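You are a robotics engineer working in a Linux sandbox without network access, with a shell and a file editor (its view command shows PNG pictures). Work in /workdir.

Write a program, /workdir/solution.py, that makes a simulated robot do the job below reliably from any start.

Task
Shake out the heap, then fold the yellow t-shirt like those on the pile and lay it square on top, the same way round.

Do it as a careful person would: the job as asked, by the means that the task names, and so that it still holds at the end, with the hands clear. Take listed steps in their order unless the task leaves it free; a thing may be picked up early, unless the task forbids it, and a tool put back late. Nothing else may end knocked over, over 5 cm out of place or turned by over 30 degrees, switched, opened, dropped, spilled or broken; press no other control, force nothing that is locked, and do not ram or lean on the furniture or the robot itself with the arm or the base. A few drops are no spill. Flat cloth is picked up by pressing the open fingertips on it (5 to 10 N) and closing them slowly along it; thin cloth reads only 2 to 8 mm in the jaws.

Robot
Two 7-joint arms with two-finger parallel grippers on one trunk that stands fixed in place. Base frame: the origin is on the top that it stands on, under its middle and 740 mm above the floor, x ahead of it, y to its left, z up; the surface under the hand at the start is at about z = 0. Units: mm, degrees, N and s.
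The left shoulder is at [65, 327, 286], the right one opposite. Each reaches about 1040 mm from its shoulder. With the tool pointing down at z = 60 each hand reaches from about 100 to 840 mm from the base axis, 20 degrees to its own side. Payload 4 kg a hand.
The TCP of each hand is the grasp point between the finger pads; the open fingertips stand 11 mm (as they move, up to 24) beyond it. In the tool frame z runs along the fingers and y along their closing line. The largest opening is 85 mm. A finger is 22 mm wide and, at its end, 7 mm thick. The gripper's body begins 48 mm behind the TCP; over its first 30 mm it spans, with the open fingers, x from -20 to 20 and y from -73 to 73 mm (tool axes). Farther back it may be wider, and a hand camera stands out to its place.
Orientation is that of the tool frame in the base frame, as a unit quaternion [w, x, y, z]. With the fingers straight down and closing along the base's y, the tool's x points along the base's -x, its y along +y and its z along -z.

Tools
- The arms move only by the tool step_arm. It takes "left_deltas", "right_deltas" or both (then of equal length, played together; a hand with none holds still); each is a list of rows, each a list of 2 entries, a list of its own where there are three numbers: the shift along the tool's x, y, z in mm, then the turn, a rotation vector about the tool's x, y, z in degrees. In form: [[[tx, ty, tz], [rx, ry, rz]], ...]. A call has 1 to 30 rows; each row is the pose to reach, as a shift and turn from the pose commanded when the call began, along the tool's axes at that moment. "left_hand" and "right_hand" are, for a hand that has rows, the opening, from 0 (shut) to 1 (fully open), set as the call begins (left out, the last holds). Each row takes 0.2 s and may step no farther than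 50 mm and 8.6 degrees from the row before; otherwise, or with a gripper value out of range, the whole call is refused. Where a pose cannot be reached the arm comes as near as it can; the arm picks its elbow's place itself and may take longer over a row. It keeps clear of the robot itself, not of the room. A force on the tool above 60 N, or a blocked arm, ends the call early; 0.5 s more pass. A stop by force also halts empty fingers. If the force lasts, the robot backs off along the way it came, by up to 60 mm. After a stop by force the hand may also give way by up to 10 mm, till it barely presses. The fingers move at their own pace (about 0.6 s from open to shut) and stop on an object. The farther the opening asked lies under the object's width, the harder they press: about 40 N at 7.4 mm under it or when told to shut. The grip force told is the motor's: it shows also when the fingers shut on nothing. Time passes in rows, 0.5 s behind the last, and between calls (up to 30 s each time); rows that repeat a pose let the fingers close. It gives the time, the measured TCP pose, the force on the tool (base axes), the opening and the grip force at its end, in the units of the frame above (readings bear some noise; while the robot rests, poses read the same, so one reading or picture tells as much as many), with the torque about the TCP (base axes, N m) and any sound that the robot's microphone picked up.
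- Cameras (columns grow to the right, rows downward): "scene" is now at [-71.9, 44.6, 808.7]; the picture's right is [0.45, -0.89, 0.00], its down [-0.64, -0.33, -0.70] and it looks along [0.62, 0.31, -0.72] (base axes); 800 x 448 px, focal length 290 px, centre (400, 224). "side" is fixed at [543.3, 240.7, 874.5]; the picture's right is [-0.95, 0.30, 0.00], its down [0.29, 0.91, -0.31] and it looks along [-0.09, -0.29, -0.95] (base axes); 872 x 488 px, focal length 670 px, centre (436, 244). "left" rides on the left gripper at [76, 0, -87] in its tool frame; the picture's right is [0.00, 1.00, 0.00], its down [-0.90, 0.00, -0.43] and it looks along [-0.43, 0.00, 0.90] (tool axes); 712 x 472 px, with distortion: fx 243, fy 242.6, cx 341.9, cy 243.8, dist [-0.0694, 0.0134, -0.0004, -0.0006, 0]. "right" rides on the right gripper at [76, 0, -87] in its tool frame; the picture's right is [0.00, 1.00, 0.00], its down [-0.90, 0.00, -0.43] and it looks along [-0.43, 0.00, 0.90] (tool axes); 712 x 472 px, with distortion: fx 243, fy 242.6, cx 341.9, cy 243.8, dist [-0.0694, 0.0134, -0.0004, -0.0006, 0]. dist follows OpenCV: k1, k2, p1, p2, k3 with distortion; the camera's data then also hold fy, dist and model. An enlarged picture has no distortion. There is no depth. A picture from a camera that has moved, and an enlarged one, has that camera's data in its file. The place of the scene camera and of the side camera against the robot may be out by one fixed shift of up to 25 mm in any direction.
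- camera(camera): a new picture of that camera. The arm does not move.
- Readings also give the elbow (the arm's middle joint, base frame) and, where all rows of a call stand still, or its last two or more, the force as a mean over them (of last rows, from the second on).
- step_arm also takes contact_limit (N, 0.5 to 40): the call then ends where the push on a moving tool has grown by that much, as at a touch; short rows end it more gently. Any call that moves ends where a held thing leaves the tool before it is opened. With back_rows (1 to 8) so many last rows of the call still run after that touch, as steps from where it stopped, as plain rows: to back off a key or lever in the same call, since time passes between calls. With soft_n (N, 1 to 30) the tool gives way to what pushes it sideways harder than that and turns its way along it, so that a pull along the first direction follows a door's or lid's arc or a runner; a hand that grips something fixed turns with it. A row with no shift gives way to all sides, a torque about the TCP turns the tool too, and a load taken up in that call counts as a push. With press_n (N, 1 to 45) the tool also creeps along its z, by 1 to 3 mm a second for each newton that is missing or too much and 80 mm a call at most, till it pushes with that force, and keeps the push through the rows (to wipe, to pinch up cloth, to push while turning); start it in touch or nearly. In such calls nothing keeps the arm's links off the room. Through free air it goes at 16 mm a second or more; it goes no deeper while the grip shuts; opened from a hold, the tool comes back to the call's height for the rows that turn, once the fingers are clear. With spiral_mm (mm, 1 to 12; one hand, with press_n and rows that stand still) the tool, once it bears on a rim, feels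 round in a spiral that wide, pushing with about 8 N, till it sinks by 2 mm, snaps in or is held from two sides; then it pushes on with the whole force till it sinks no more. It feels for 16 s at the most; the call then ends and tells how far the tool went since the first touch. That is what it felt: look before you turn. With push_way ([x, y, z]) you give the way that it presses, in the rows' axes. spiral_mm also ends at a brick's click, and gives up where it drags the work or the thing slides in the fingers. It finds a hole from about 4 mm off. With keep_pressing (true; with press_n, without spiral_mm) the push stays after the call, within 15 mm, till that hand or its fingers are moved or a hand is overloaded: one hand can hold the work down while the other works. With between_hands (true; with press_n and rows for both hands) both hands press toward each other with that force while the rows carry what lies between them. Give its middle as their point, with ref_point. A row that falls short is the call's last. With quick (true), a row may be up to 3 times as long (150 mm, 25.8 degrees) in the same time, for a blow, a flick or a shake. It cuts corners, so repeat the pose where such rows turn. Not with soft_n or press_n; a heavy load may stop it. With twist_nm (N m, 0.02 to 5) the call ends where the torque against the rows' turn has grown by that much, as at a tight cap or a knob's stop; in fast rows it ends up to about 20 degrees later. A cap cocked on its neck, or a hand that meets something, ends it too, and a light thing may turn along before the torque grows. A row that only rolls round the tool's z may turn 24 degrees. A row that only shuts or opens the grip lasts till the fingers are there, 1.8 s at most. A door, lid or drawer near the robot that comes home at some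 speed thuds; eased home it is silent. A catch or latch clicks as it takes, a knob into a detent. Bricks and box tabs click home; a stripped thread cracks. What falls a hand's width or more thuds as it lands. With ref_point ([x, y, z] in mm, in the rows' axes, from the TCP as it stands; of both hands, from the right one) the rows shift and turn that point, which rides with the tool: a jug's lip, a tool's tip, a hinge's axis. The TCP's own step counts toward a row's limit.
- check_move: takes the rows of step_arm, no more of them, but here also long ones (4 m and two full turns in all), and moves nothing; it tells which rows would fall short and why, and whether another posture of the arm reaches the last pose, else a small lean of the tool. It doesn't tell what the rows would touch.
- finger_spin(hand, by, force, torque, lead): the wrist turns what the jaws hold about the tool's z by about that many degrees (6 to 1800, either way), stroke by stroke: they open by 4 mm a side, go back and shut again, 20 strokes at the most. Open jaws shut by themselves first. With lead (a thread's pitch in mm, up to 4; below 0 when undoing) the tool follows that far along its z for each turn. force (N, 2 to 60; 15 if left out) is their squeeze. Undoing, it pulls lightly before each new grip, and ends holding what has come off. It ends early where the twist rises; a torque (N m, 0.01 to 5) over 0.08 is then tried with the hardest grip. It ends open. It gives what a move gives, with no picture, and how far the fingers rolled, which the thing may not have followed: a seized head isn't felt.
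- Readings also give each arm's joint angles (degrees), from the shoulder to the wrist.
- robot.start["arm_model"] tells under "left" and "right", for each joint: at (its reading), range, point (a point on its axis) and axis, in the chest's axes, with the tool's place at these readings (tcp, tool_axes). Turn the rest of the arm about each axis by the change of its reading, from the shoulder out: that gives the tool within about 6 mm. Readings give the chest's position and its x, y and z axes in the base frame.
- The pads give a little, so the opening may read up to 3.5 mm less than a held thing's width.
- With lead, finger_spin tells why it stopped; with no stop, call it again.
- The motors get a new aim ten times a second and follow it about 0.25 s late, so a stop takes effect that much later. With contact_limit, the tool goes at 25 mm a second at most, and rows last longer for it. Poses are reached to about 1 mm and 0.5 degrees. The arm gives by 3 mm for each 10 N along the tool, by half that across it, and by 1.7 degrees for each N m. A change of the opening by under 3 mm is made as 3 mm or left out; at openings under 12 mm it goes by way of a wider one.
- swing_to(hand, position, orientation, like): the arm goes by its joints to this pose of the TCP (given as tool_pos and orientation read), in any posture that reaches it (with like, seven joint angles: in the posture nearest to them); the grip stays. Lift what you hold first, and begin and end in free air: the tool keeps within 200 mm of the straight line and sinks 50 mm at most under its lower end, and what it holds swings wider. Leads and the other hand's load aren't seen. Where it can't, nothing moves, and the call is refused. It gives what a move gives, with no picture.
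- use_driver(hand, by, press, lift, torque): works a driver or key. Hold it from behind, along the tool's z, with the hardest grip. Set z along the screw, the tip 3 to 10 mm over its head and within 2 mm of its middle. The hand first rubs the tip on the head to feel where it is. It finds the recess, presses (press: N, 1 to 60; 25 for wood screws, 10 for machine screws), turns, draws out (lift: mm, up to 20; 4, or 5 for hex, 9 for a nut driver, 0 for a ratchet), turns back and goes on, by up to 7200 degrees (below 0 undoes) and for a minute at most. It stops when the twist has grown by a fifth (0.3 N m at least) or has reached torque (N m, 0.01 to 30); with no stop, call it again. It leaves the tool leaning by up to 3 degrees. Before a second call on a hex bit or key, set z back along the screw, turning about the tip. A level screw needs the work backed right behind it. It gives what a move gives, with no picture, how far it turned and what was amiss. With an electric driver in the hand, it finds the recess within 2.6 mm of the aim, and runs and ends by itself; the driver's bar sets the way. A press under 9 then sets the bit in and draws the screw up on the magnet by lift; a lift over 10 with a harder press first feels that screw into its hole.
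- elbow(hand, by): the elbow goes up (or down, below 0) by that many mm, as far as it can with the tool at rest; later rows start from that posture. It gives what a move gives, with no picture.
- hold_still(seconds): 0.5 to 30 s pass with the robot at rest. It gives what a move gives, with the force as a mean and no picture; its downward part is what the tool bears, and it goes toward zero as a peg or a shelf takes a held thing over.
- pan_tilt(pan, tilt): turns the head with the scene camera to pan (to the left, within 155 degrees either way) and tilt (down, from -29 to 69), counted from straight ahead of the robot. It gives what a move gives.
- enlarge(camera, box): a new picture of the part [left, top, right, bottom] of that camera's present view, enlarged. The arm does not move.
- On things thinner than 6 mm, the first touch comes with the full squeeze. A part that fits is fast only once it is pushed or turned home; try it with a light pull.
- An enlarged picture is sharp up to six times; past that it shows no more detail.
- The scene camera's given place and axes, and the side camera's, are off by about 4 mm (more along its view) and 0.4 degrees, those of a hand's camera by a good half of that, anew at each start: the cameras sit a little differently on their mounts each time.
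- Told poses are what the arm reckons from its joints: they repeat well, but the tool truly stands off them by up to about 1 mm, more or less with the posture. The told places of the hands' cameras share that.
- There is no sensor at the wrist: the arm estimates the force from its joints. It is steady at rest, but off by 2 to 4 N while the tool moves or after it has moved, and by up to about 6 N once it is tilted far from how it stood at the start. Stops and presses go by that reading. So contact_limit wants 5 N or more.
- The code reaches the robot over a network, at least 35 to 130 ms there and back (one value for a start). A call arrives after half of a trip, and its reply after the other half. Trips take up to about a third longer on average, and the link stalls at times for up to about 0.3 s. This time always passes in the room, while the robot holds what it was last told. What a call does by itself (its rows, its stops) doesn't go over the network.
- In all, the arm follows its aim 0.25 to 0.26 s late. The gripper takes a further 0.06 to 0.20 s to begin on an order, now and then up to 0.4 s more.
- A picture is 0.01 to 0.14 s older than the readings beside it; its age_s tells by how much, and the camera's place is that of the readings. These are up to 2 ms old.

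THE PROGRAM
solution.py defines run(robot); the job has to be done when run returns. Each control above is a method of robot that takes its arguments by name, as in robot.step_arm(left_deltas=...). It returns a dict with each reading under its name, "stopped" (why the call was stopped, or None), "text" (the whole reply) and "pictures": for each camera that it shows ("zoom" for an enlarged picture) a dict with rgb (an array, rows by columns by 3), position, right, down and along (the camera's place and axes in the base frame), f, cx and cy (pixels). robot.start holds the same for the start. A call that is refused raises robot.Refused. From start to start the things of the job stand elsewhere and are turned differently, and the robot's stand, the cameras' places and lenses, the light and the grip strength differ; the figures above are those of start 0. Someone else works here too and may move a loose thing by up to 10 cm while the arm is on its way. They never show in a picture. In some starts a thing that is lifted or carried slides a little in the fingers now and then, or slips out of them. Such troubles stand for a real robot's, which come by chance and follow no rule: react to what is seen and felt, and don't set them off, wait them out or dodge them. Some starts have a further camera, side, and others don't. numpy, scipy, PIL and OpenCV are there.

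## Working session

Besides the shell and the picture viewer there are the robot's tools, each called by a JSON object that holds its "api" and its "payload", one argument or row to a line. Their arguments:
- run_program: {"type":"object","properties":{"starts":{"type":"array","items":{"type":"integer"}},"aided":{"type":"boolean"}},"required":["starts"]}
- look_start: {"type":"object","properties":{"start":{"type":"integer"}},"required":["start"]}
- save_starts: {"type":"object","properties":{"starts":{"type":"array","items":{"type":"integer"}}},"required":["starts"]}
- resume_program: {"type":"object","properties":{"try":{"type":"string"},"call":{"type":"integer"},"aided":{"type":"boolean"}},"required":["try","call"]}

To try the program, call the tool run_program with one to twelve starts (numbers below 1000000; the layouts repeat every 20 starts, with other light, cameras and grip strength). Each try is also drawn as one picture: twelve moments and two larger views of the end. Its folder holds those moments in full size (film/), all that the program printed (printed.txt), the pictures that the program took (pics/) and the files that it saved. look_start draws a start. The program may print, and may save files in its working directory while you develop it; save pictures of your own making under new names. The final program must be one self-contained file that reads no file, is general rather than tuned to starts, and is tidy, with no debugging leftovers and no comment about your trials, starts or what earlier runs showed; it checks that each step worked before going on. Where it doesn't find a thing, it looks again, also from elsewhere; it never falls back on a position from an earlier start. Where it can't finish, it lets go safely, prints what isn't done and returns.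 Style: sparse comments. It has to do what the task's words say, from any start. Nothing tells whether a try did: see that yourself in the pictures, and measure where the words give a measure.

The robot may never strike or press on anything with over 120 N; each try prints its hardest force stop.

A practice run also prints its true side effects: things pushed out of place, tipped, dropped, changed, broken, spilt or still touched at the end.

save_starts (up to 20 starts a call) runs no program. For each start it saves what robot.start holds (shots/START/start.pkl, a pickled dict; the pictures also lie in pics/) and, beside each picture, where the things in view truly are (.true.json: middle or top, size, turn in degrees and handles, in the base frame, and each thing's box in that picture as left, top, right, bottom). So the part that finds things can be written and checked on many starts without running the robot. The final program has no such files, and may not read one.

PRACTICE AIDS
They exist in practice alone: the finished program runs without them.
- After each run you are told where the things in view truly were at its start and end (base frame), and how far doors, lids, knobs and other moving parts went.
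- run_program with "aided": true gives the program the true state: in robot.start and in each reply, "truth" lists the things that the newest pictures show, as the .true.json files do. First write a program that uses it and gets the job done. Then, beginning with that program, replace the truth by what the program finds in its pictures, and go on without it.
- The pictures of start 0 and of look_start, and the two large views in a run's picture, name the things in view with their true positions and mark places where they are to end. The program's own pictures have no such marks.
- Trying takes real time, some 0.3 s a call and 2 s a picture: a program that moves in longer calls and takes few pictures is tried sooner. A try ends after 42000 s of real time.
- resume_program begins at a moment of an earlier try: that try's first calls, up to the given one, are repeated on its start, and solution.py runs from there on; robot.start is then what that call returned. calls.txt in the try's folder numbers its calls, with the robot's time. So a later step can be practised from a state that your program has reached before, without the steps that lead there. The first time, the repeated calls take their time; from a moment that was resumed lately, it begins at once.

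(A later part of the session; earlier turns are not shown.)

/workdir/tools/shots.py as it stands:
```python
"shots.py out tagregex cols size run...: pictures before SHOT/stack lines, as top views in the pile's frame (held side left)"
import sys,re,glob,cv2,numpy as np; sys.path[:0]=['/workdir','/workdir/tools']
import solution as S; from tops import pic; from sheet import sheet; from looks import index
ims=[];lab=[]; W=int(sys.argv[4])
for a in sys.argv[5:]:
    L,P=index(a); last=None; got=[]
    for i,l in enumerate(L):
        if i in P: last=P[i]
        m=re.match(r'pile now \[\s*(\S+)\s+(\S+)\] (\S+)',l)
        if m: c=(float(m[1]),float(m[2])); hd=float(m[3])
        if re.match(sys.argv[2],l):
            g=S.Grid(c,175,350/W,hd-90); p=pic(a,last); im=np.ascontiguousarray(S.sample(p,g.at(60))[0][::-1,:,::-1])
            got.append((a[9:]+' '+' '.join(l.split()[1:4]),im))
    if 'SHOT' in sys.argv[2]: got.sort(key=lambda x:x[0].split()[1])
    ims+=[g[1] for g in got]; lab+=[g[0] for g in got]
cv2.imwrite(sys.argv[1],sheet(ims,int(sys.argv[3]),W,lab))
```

View /workdir/v/f.png

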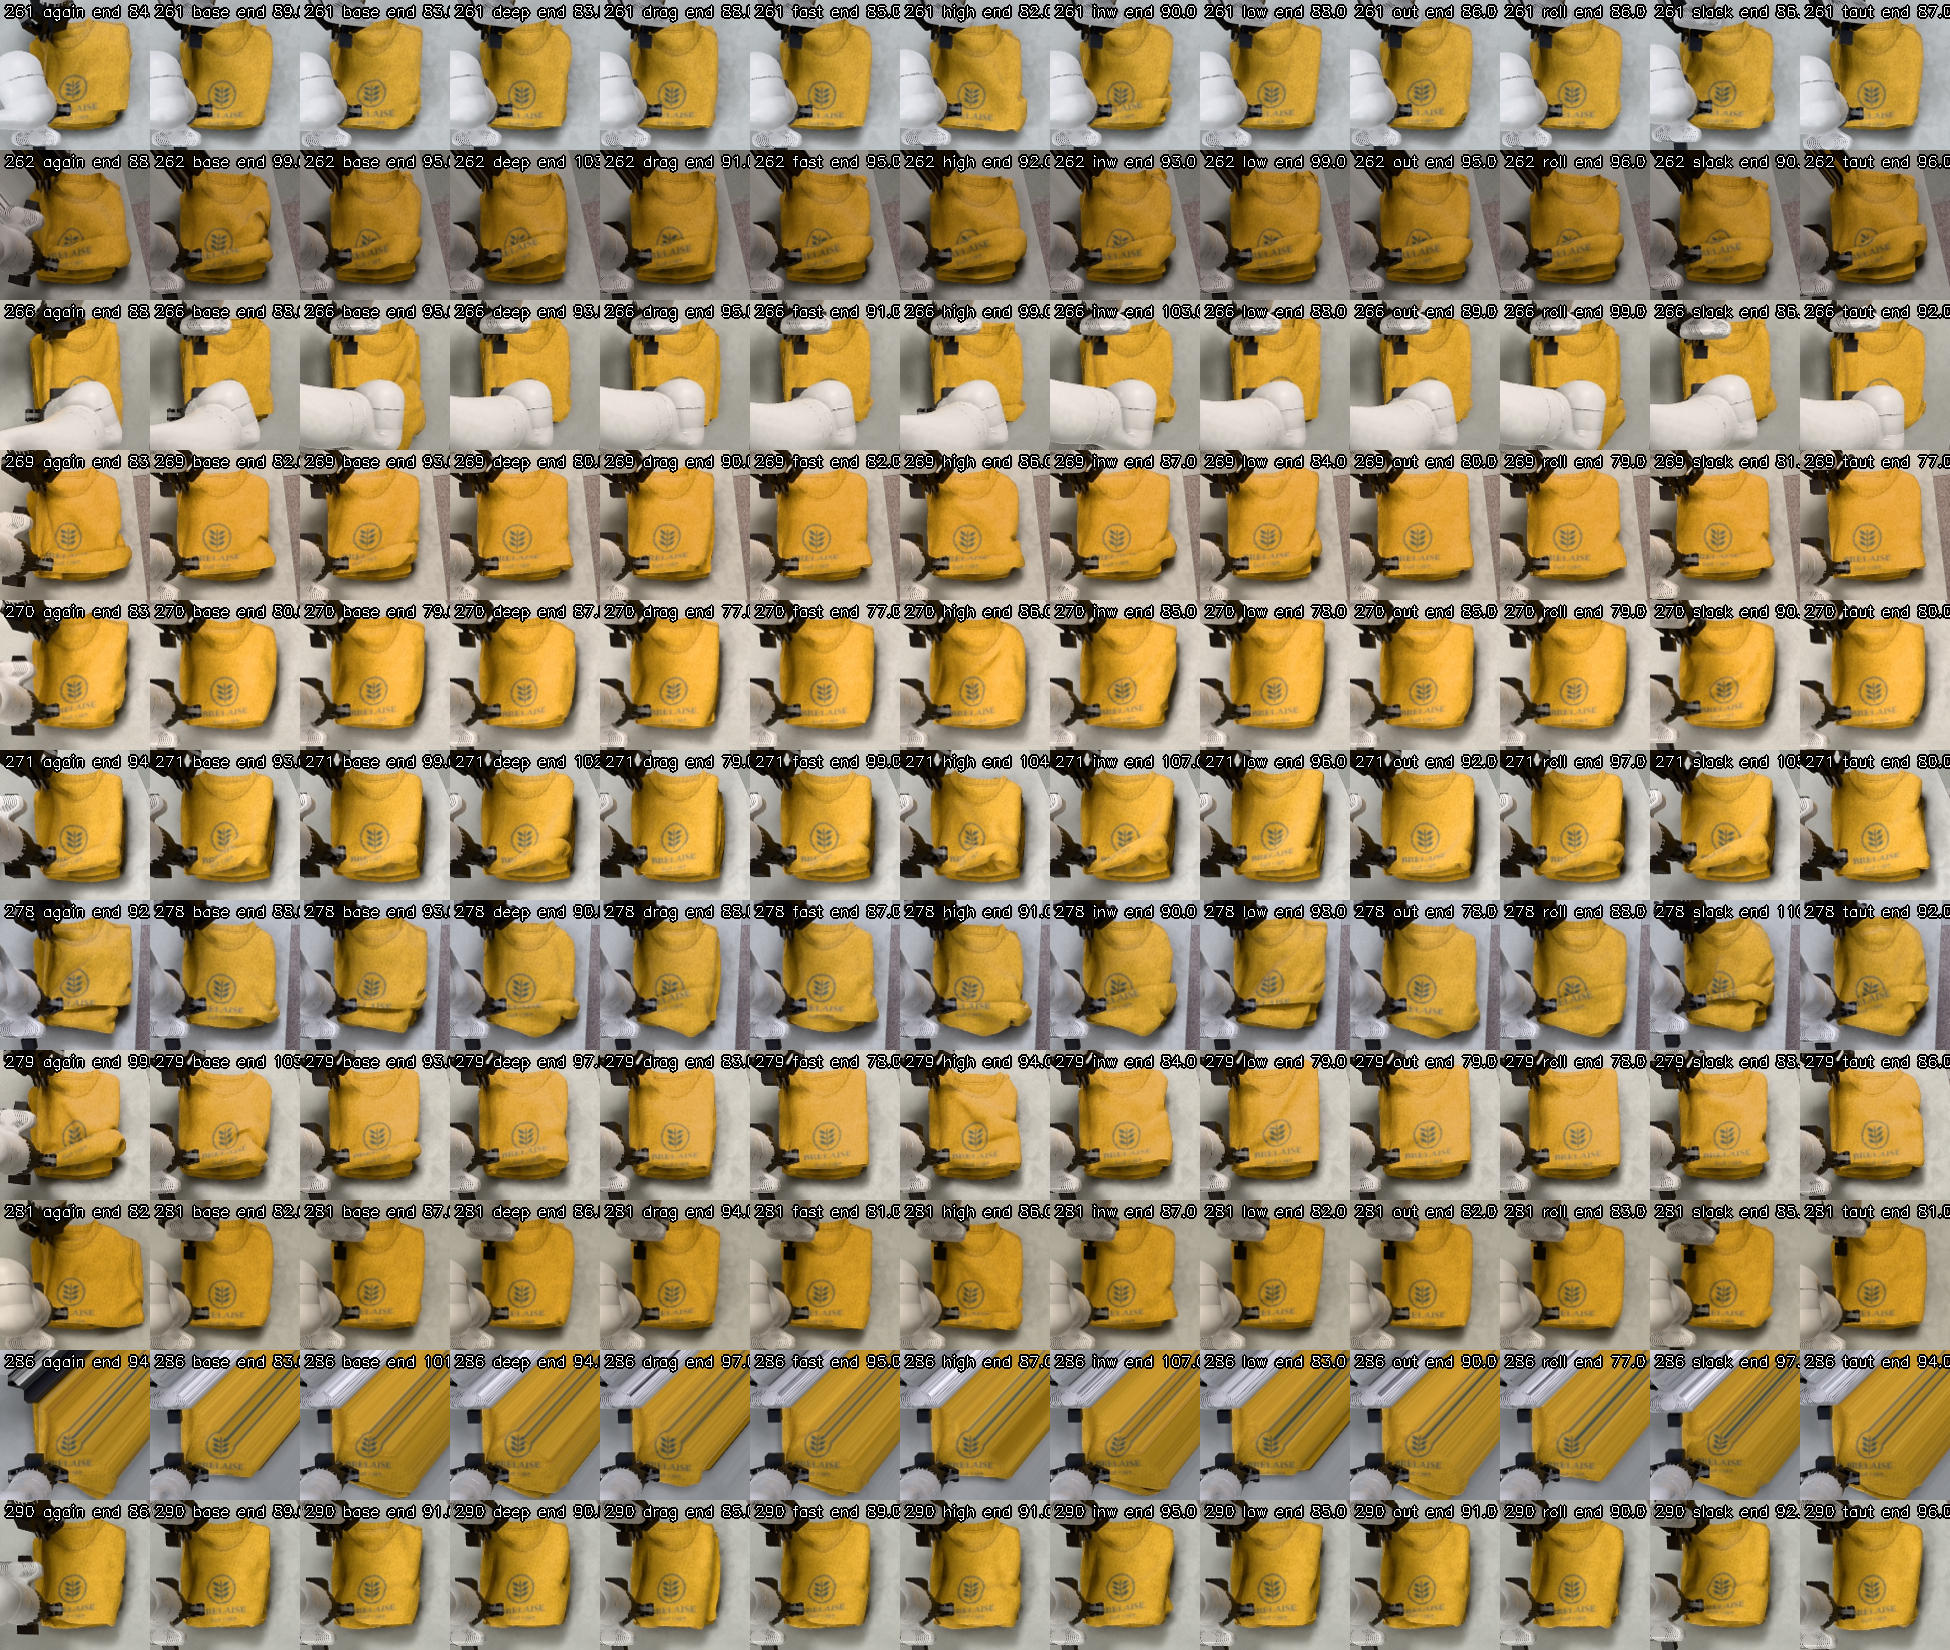

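```bash
cd /workdir && python3 tools/shots.py v/f.png 'SHOT (base|drag|fast|low|out|taut|roll) end' 8 245 019_start{262,269,271,279,278,270,290}; for r in $(ls runs | grep ^019 | grep -v 276); do echo $r $(grep -E "SHOT \w+ end" runs/$r/log.txt | cut -d' ' -f2) '|' $(grep -E "pinch|trial" runs/$r/log.txt | grep -oE " w[0-9.]+" | tail -62 | tr -d ' w' | paste - - | awk 'NR%4==0{printf "%s/%s ",$1,$2}'); done
```

```text
019_start261 base deep taut fast drag high low slack roll inw out base again | 6.0/2.8 6.0/2.8 5.2/2.4 5.2/2.4 5.2/2.4 4.8/2.4 37.9/38.4
019_start262 base deep slack taut roll high low out fast drag inw base again | 6.5/2.9 6.5/2.9 6.5/2.4 6.5/2.4 6.5/2.4 6.5/2.4 37.9/38.4
019_start266 base high slack fast deep out low taut drag inw roll base again | 3.6/2.9 3.6/2.9 3.6/2.9 3.6/2.9 2.9/3.6 38.4/38.4 38.4/38.4
019_start269 base roll slack deep fast out taut high low inw drag base again | 2.3/4.8 2.3/4.8 4.8/2.3 4.8/2.3 2.3/4.8 4.8/2.3 38.4/38.4
019_start270 base deep low fast taut slack inw out roll drag high base again | 6.5/3.5 5.9/3.5 5.9/3.2 5.9/2.7 5.9/2.4 37.5/38.3 38.1/38.9
019_start271 base taut drag deep roll high fast slack inw out low base again | 4.3/5.9 4.3/5.9 4.3/5.9 5.9/4.3 5.9/4.3 5.9/4.3 38.0/38.3
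019_start278 base fast out high deep inw drag roll taut slack low base again | 4.4/2.5 4.4/2.5 4.4/2.5 4.4/2.5 4.4/2.5 38.4/38.4 38.4/38.4
019_start279 base taut deep drag inw high slack fast roll low out base again | 4.9/3.2 4.9/3.2 4.9/3.2 3.2/4.9 4.9/3.2 37.7/38.0 37.7/38.0
019_start281 base out low slack drag inw deep roll taut high fast base again | 3.2/5.2 5.2/2.9 5.2/2.9 2.9/4.9 4.9/2.3 4.9/2.3 37.7/38.3
019_start286 base low high roll drag slack taut deep fast out inw base again | 3.2/4.4 3.2/4.4 4.4/3.2 4.4/4.4 3.2/4.0 2.8/4.4 38.0/38.0
019_start290 base taut inw roll drag deep low high slack out fast base again | 3.2/3.6 3.2/3.6 2.7/3.6 3.6/2.7 2.7/3.6 38.1/37.6 38.1/37.6
```

View /workdir/v/f.png

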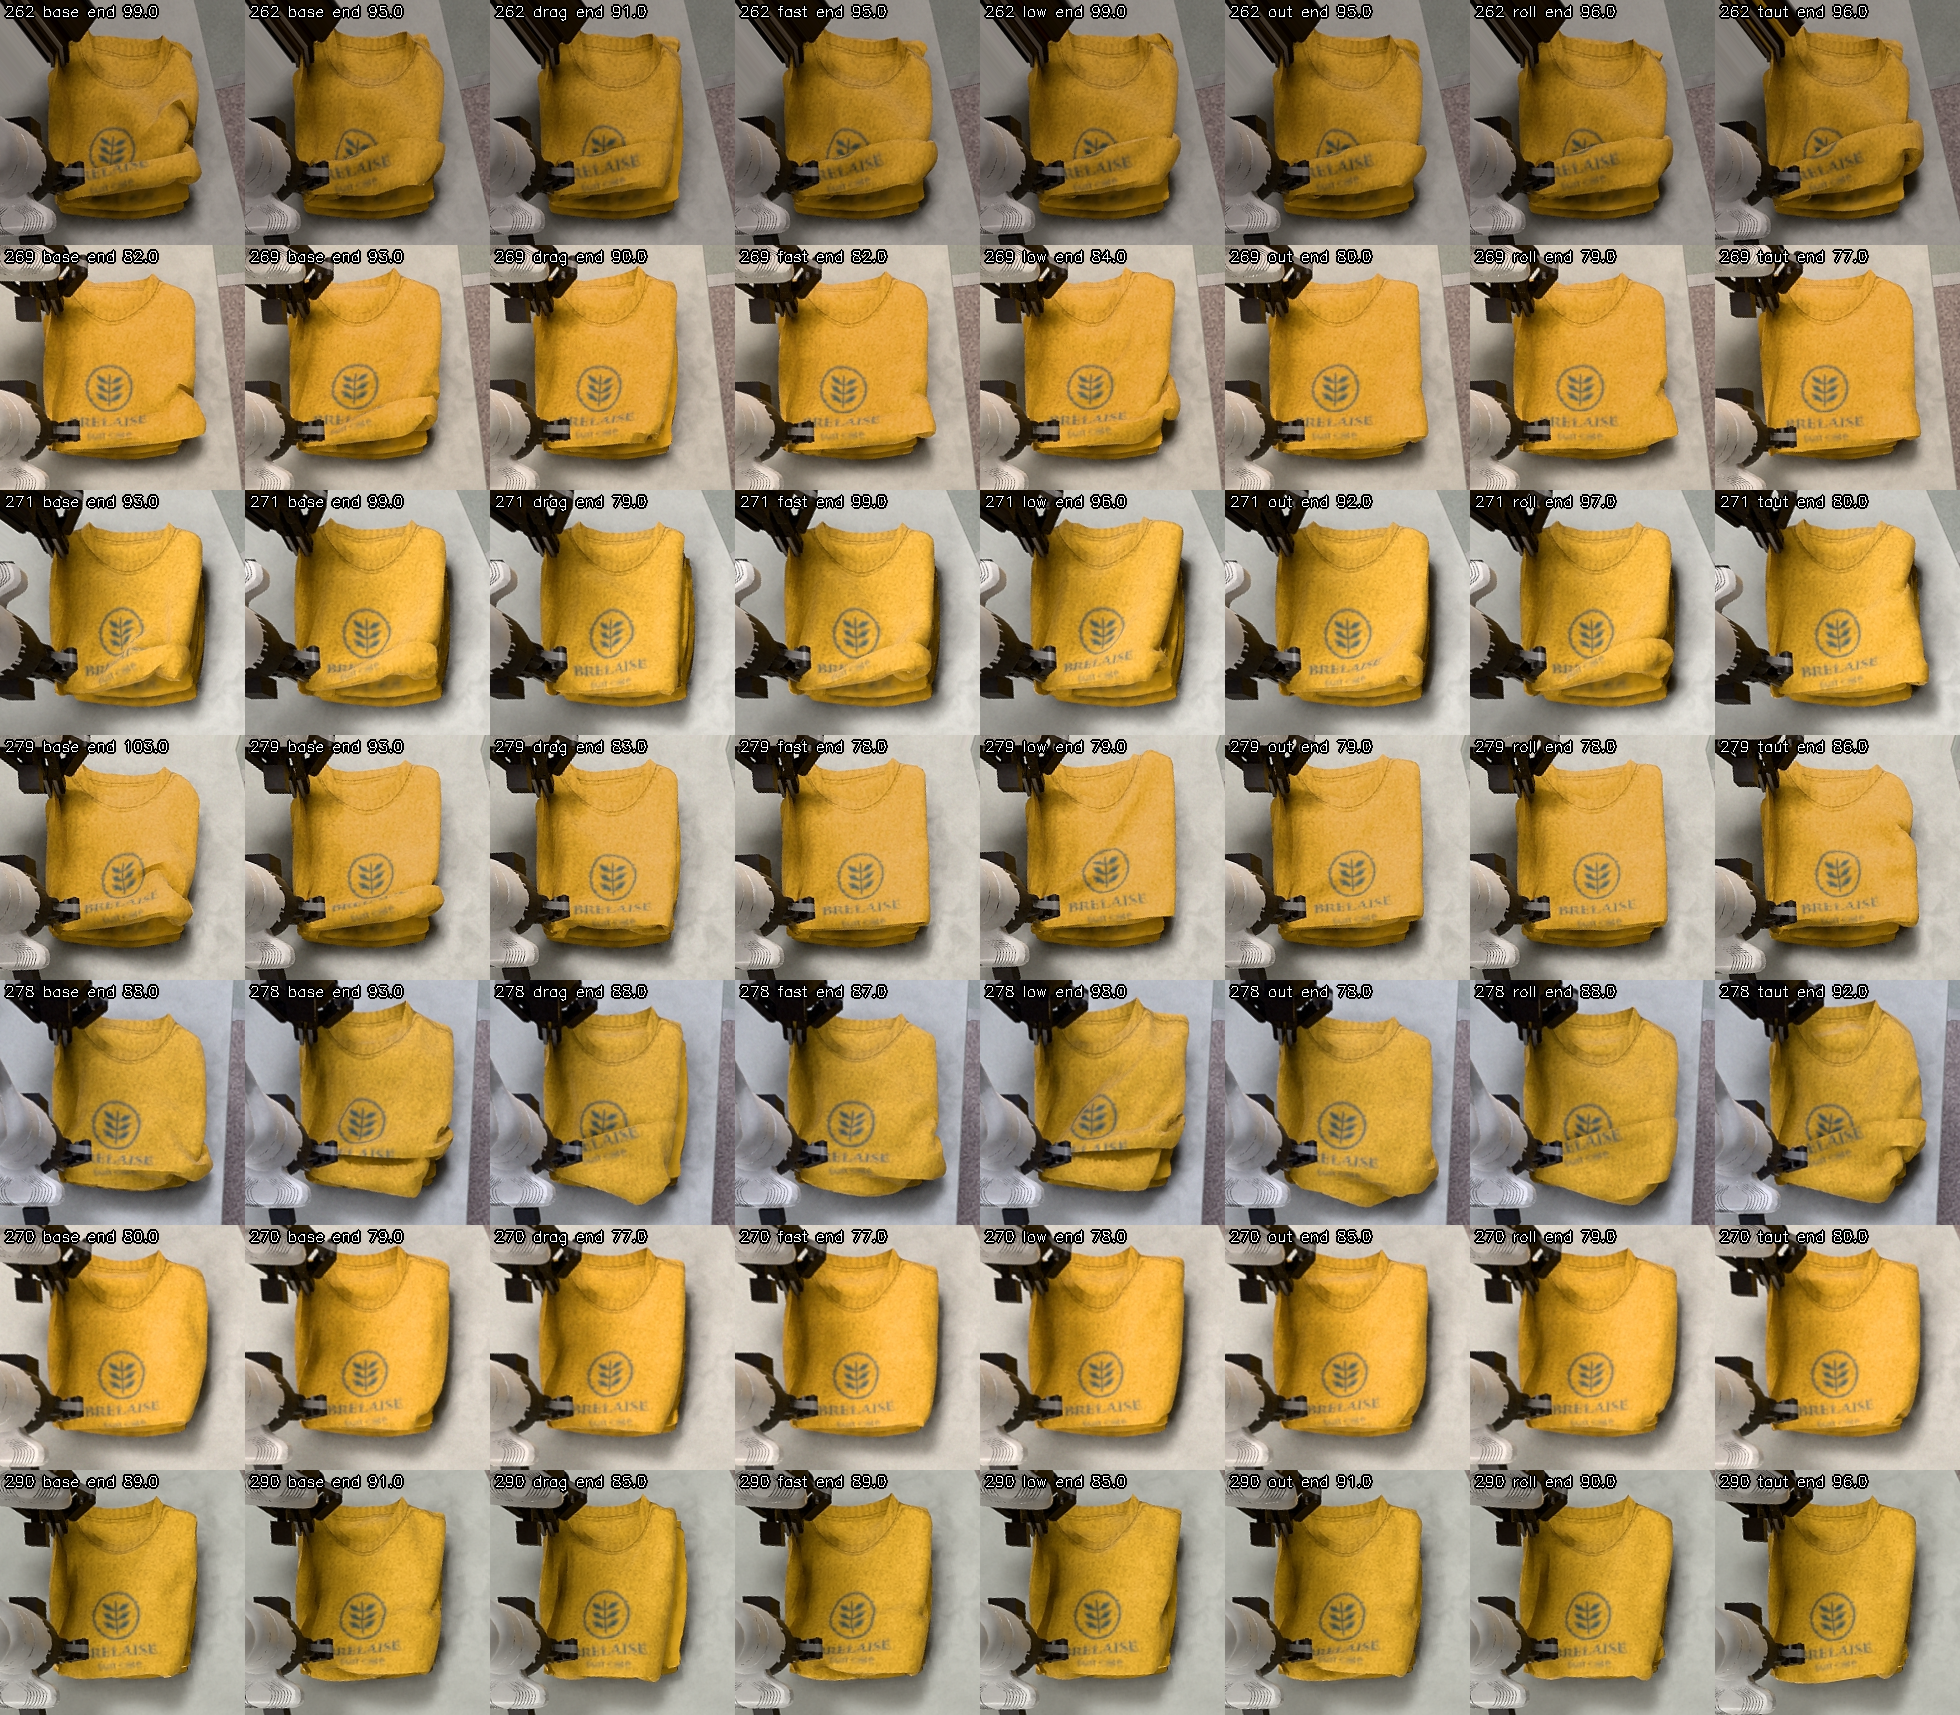

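```bash
cd /workdir && python3 tools/shots.py v/f.png 'SHOT (base|drag|fast|out|inw) mid' 6 320 019_start{262,269,271,279,290}; grep -hE "SHOT (base|drag) mid" runs/019_start2{69,71,79,70,90,61,81}/log.txt
```

```text
SHOT base mid 272.0 [[-149, 99, 119], [-123, 133, 228], [31, -6, 43], [-96, -120, 245]] [-125, 118]
SHOT drag mid 264.0 [[-146, 135, 223], [58, 42, 44], [12, -58, 50], [-128, -115, 230]] [-140, 123]
SHOT base mid 273.0 [[-146, 132, 119], [-49, 105, 46], [-73, -115, 191], [-111, -113, 239]] [-132, 124]
SHOT base mid 272.0 [[-132, 119, 105], [-34, 89, 52], [16, -44, 43], [-132, -104, 154]] [-121, 110]
SHOT drag mid 267.0 [[-139, 124, 212], [72, 16, 46], [18, -86, 48], [-137, -112, 237]] [-129, 110]
SHOT base mid 270.0 [[-124, 127, 219], [-23, 95, 47], [-19, -89, 48], [-131, -108, 132]] [-119, 113]
SHOT base mid 275.0 [[-131, 98, 114], [-122, 125, 217], [45, 0, 52], [-104, -115, 249]] [-120, 109]
SHOT drag mid 267.0 [[-141, 129, 212], [-9, 107, 48], [22, -76, 47], [-125, -112, 244]] [-138, 114]
SHOT base mid 272.0 [[-129, 129, 220], [-19, 112, 52], [-11, -76, 45], [-132, -89, 123]] [-125, 116]
SHOT base mid 270.0 [[-170, 103, 115], [-32, 106, 47], [5, -22, 46], [-108, -118, 246]] [-147, 100]
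SHOT drag mid 263.0 [[-165, 101, 222], [-2, 97, 58], [-12, -92, 64], [-135, -112, 224]] [-146, 111]
SHOT base mid 270.0 [[-165, 109, 116], [-16, 98, 54], [-31, -79, 59], [-123, -113, 152]] [-145, 108]
SHOT base mid 270.0 [[-130, 127, 119], [12, 71, 55], [18, -42, 52], [-129, -115, 186]] [-117, 114]
SHOT drag mid 263.0 [[-137, -111, 200], [-122, 132, 113], [78, 30, 55], [-19, -114, 61]] [-124, 117]
SHOT base mid 270.0 [[-141, 127, 119], [-8, 65, 47], [22, -58, 46], [-129, -116, 140]] [-123, 116]
SHOT base mid 269.0 [[-150, 114, 110], [-20, 105, 48], [25, -15, 50], [-121, -118, 160]] [-134, 115]
SHOT drag mid 262.0 [[-134, -120, 176], [-157, 118, 215], [-17, 93, 60], [4, -80, 52]] [-138, 113]
SHOT base mid 269.0 [[-150, 119, 113], [-10, 91, 54], [-29, -75, 60], [-107, -114, 246]] [-135, 119]
SHOT base mid 271.0 [[-157, 106, 113], [-20, 102, 51], [28, -9, 55], [-120, -114, 134]] [-141, 103]
SHOT drag mid 266.0 [[-165, 98, 223], [-27, 98, 54], [4, -77, 47], [-136, -110, 234]] [-148, 104]
SHOT base mid 273.0 [[-155, 115, 115], [-23, 84, 47], [19, -6, 47], [-127, -113, 157]] [-137, 109]
```

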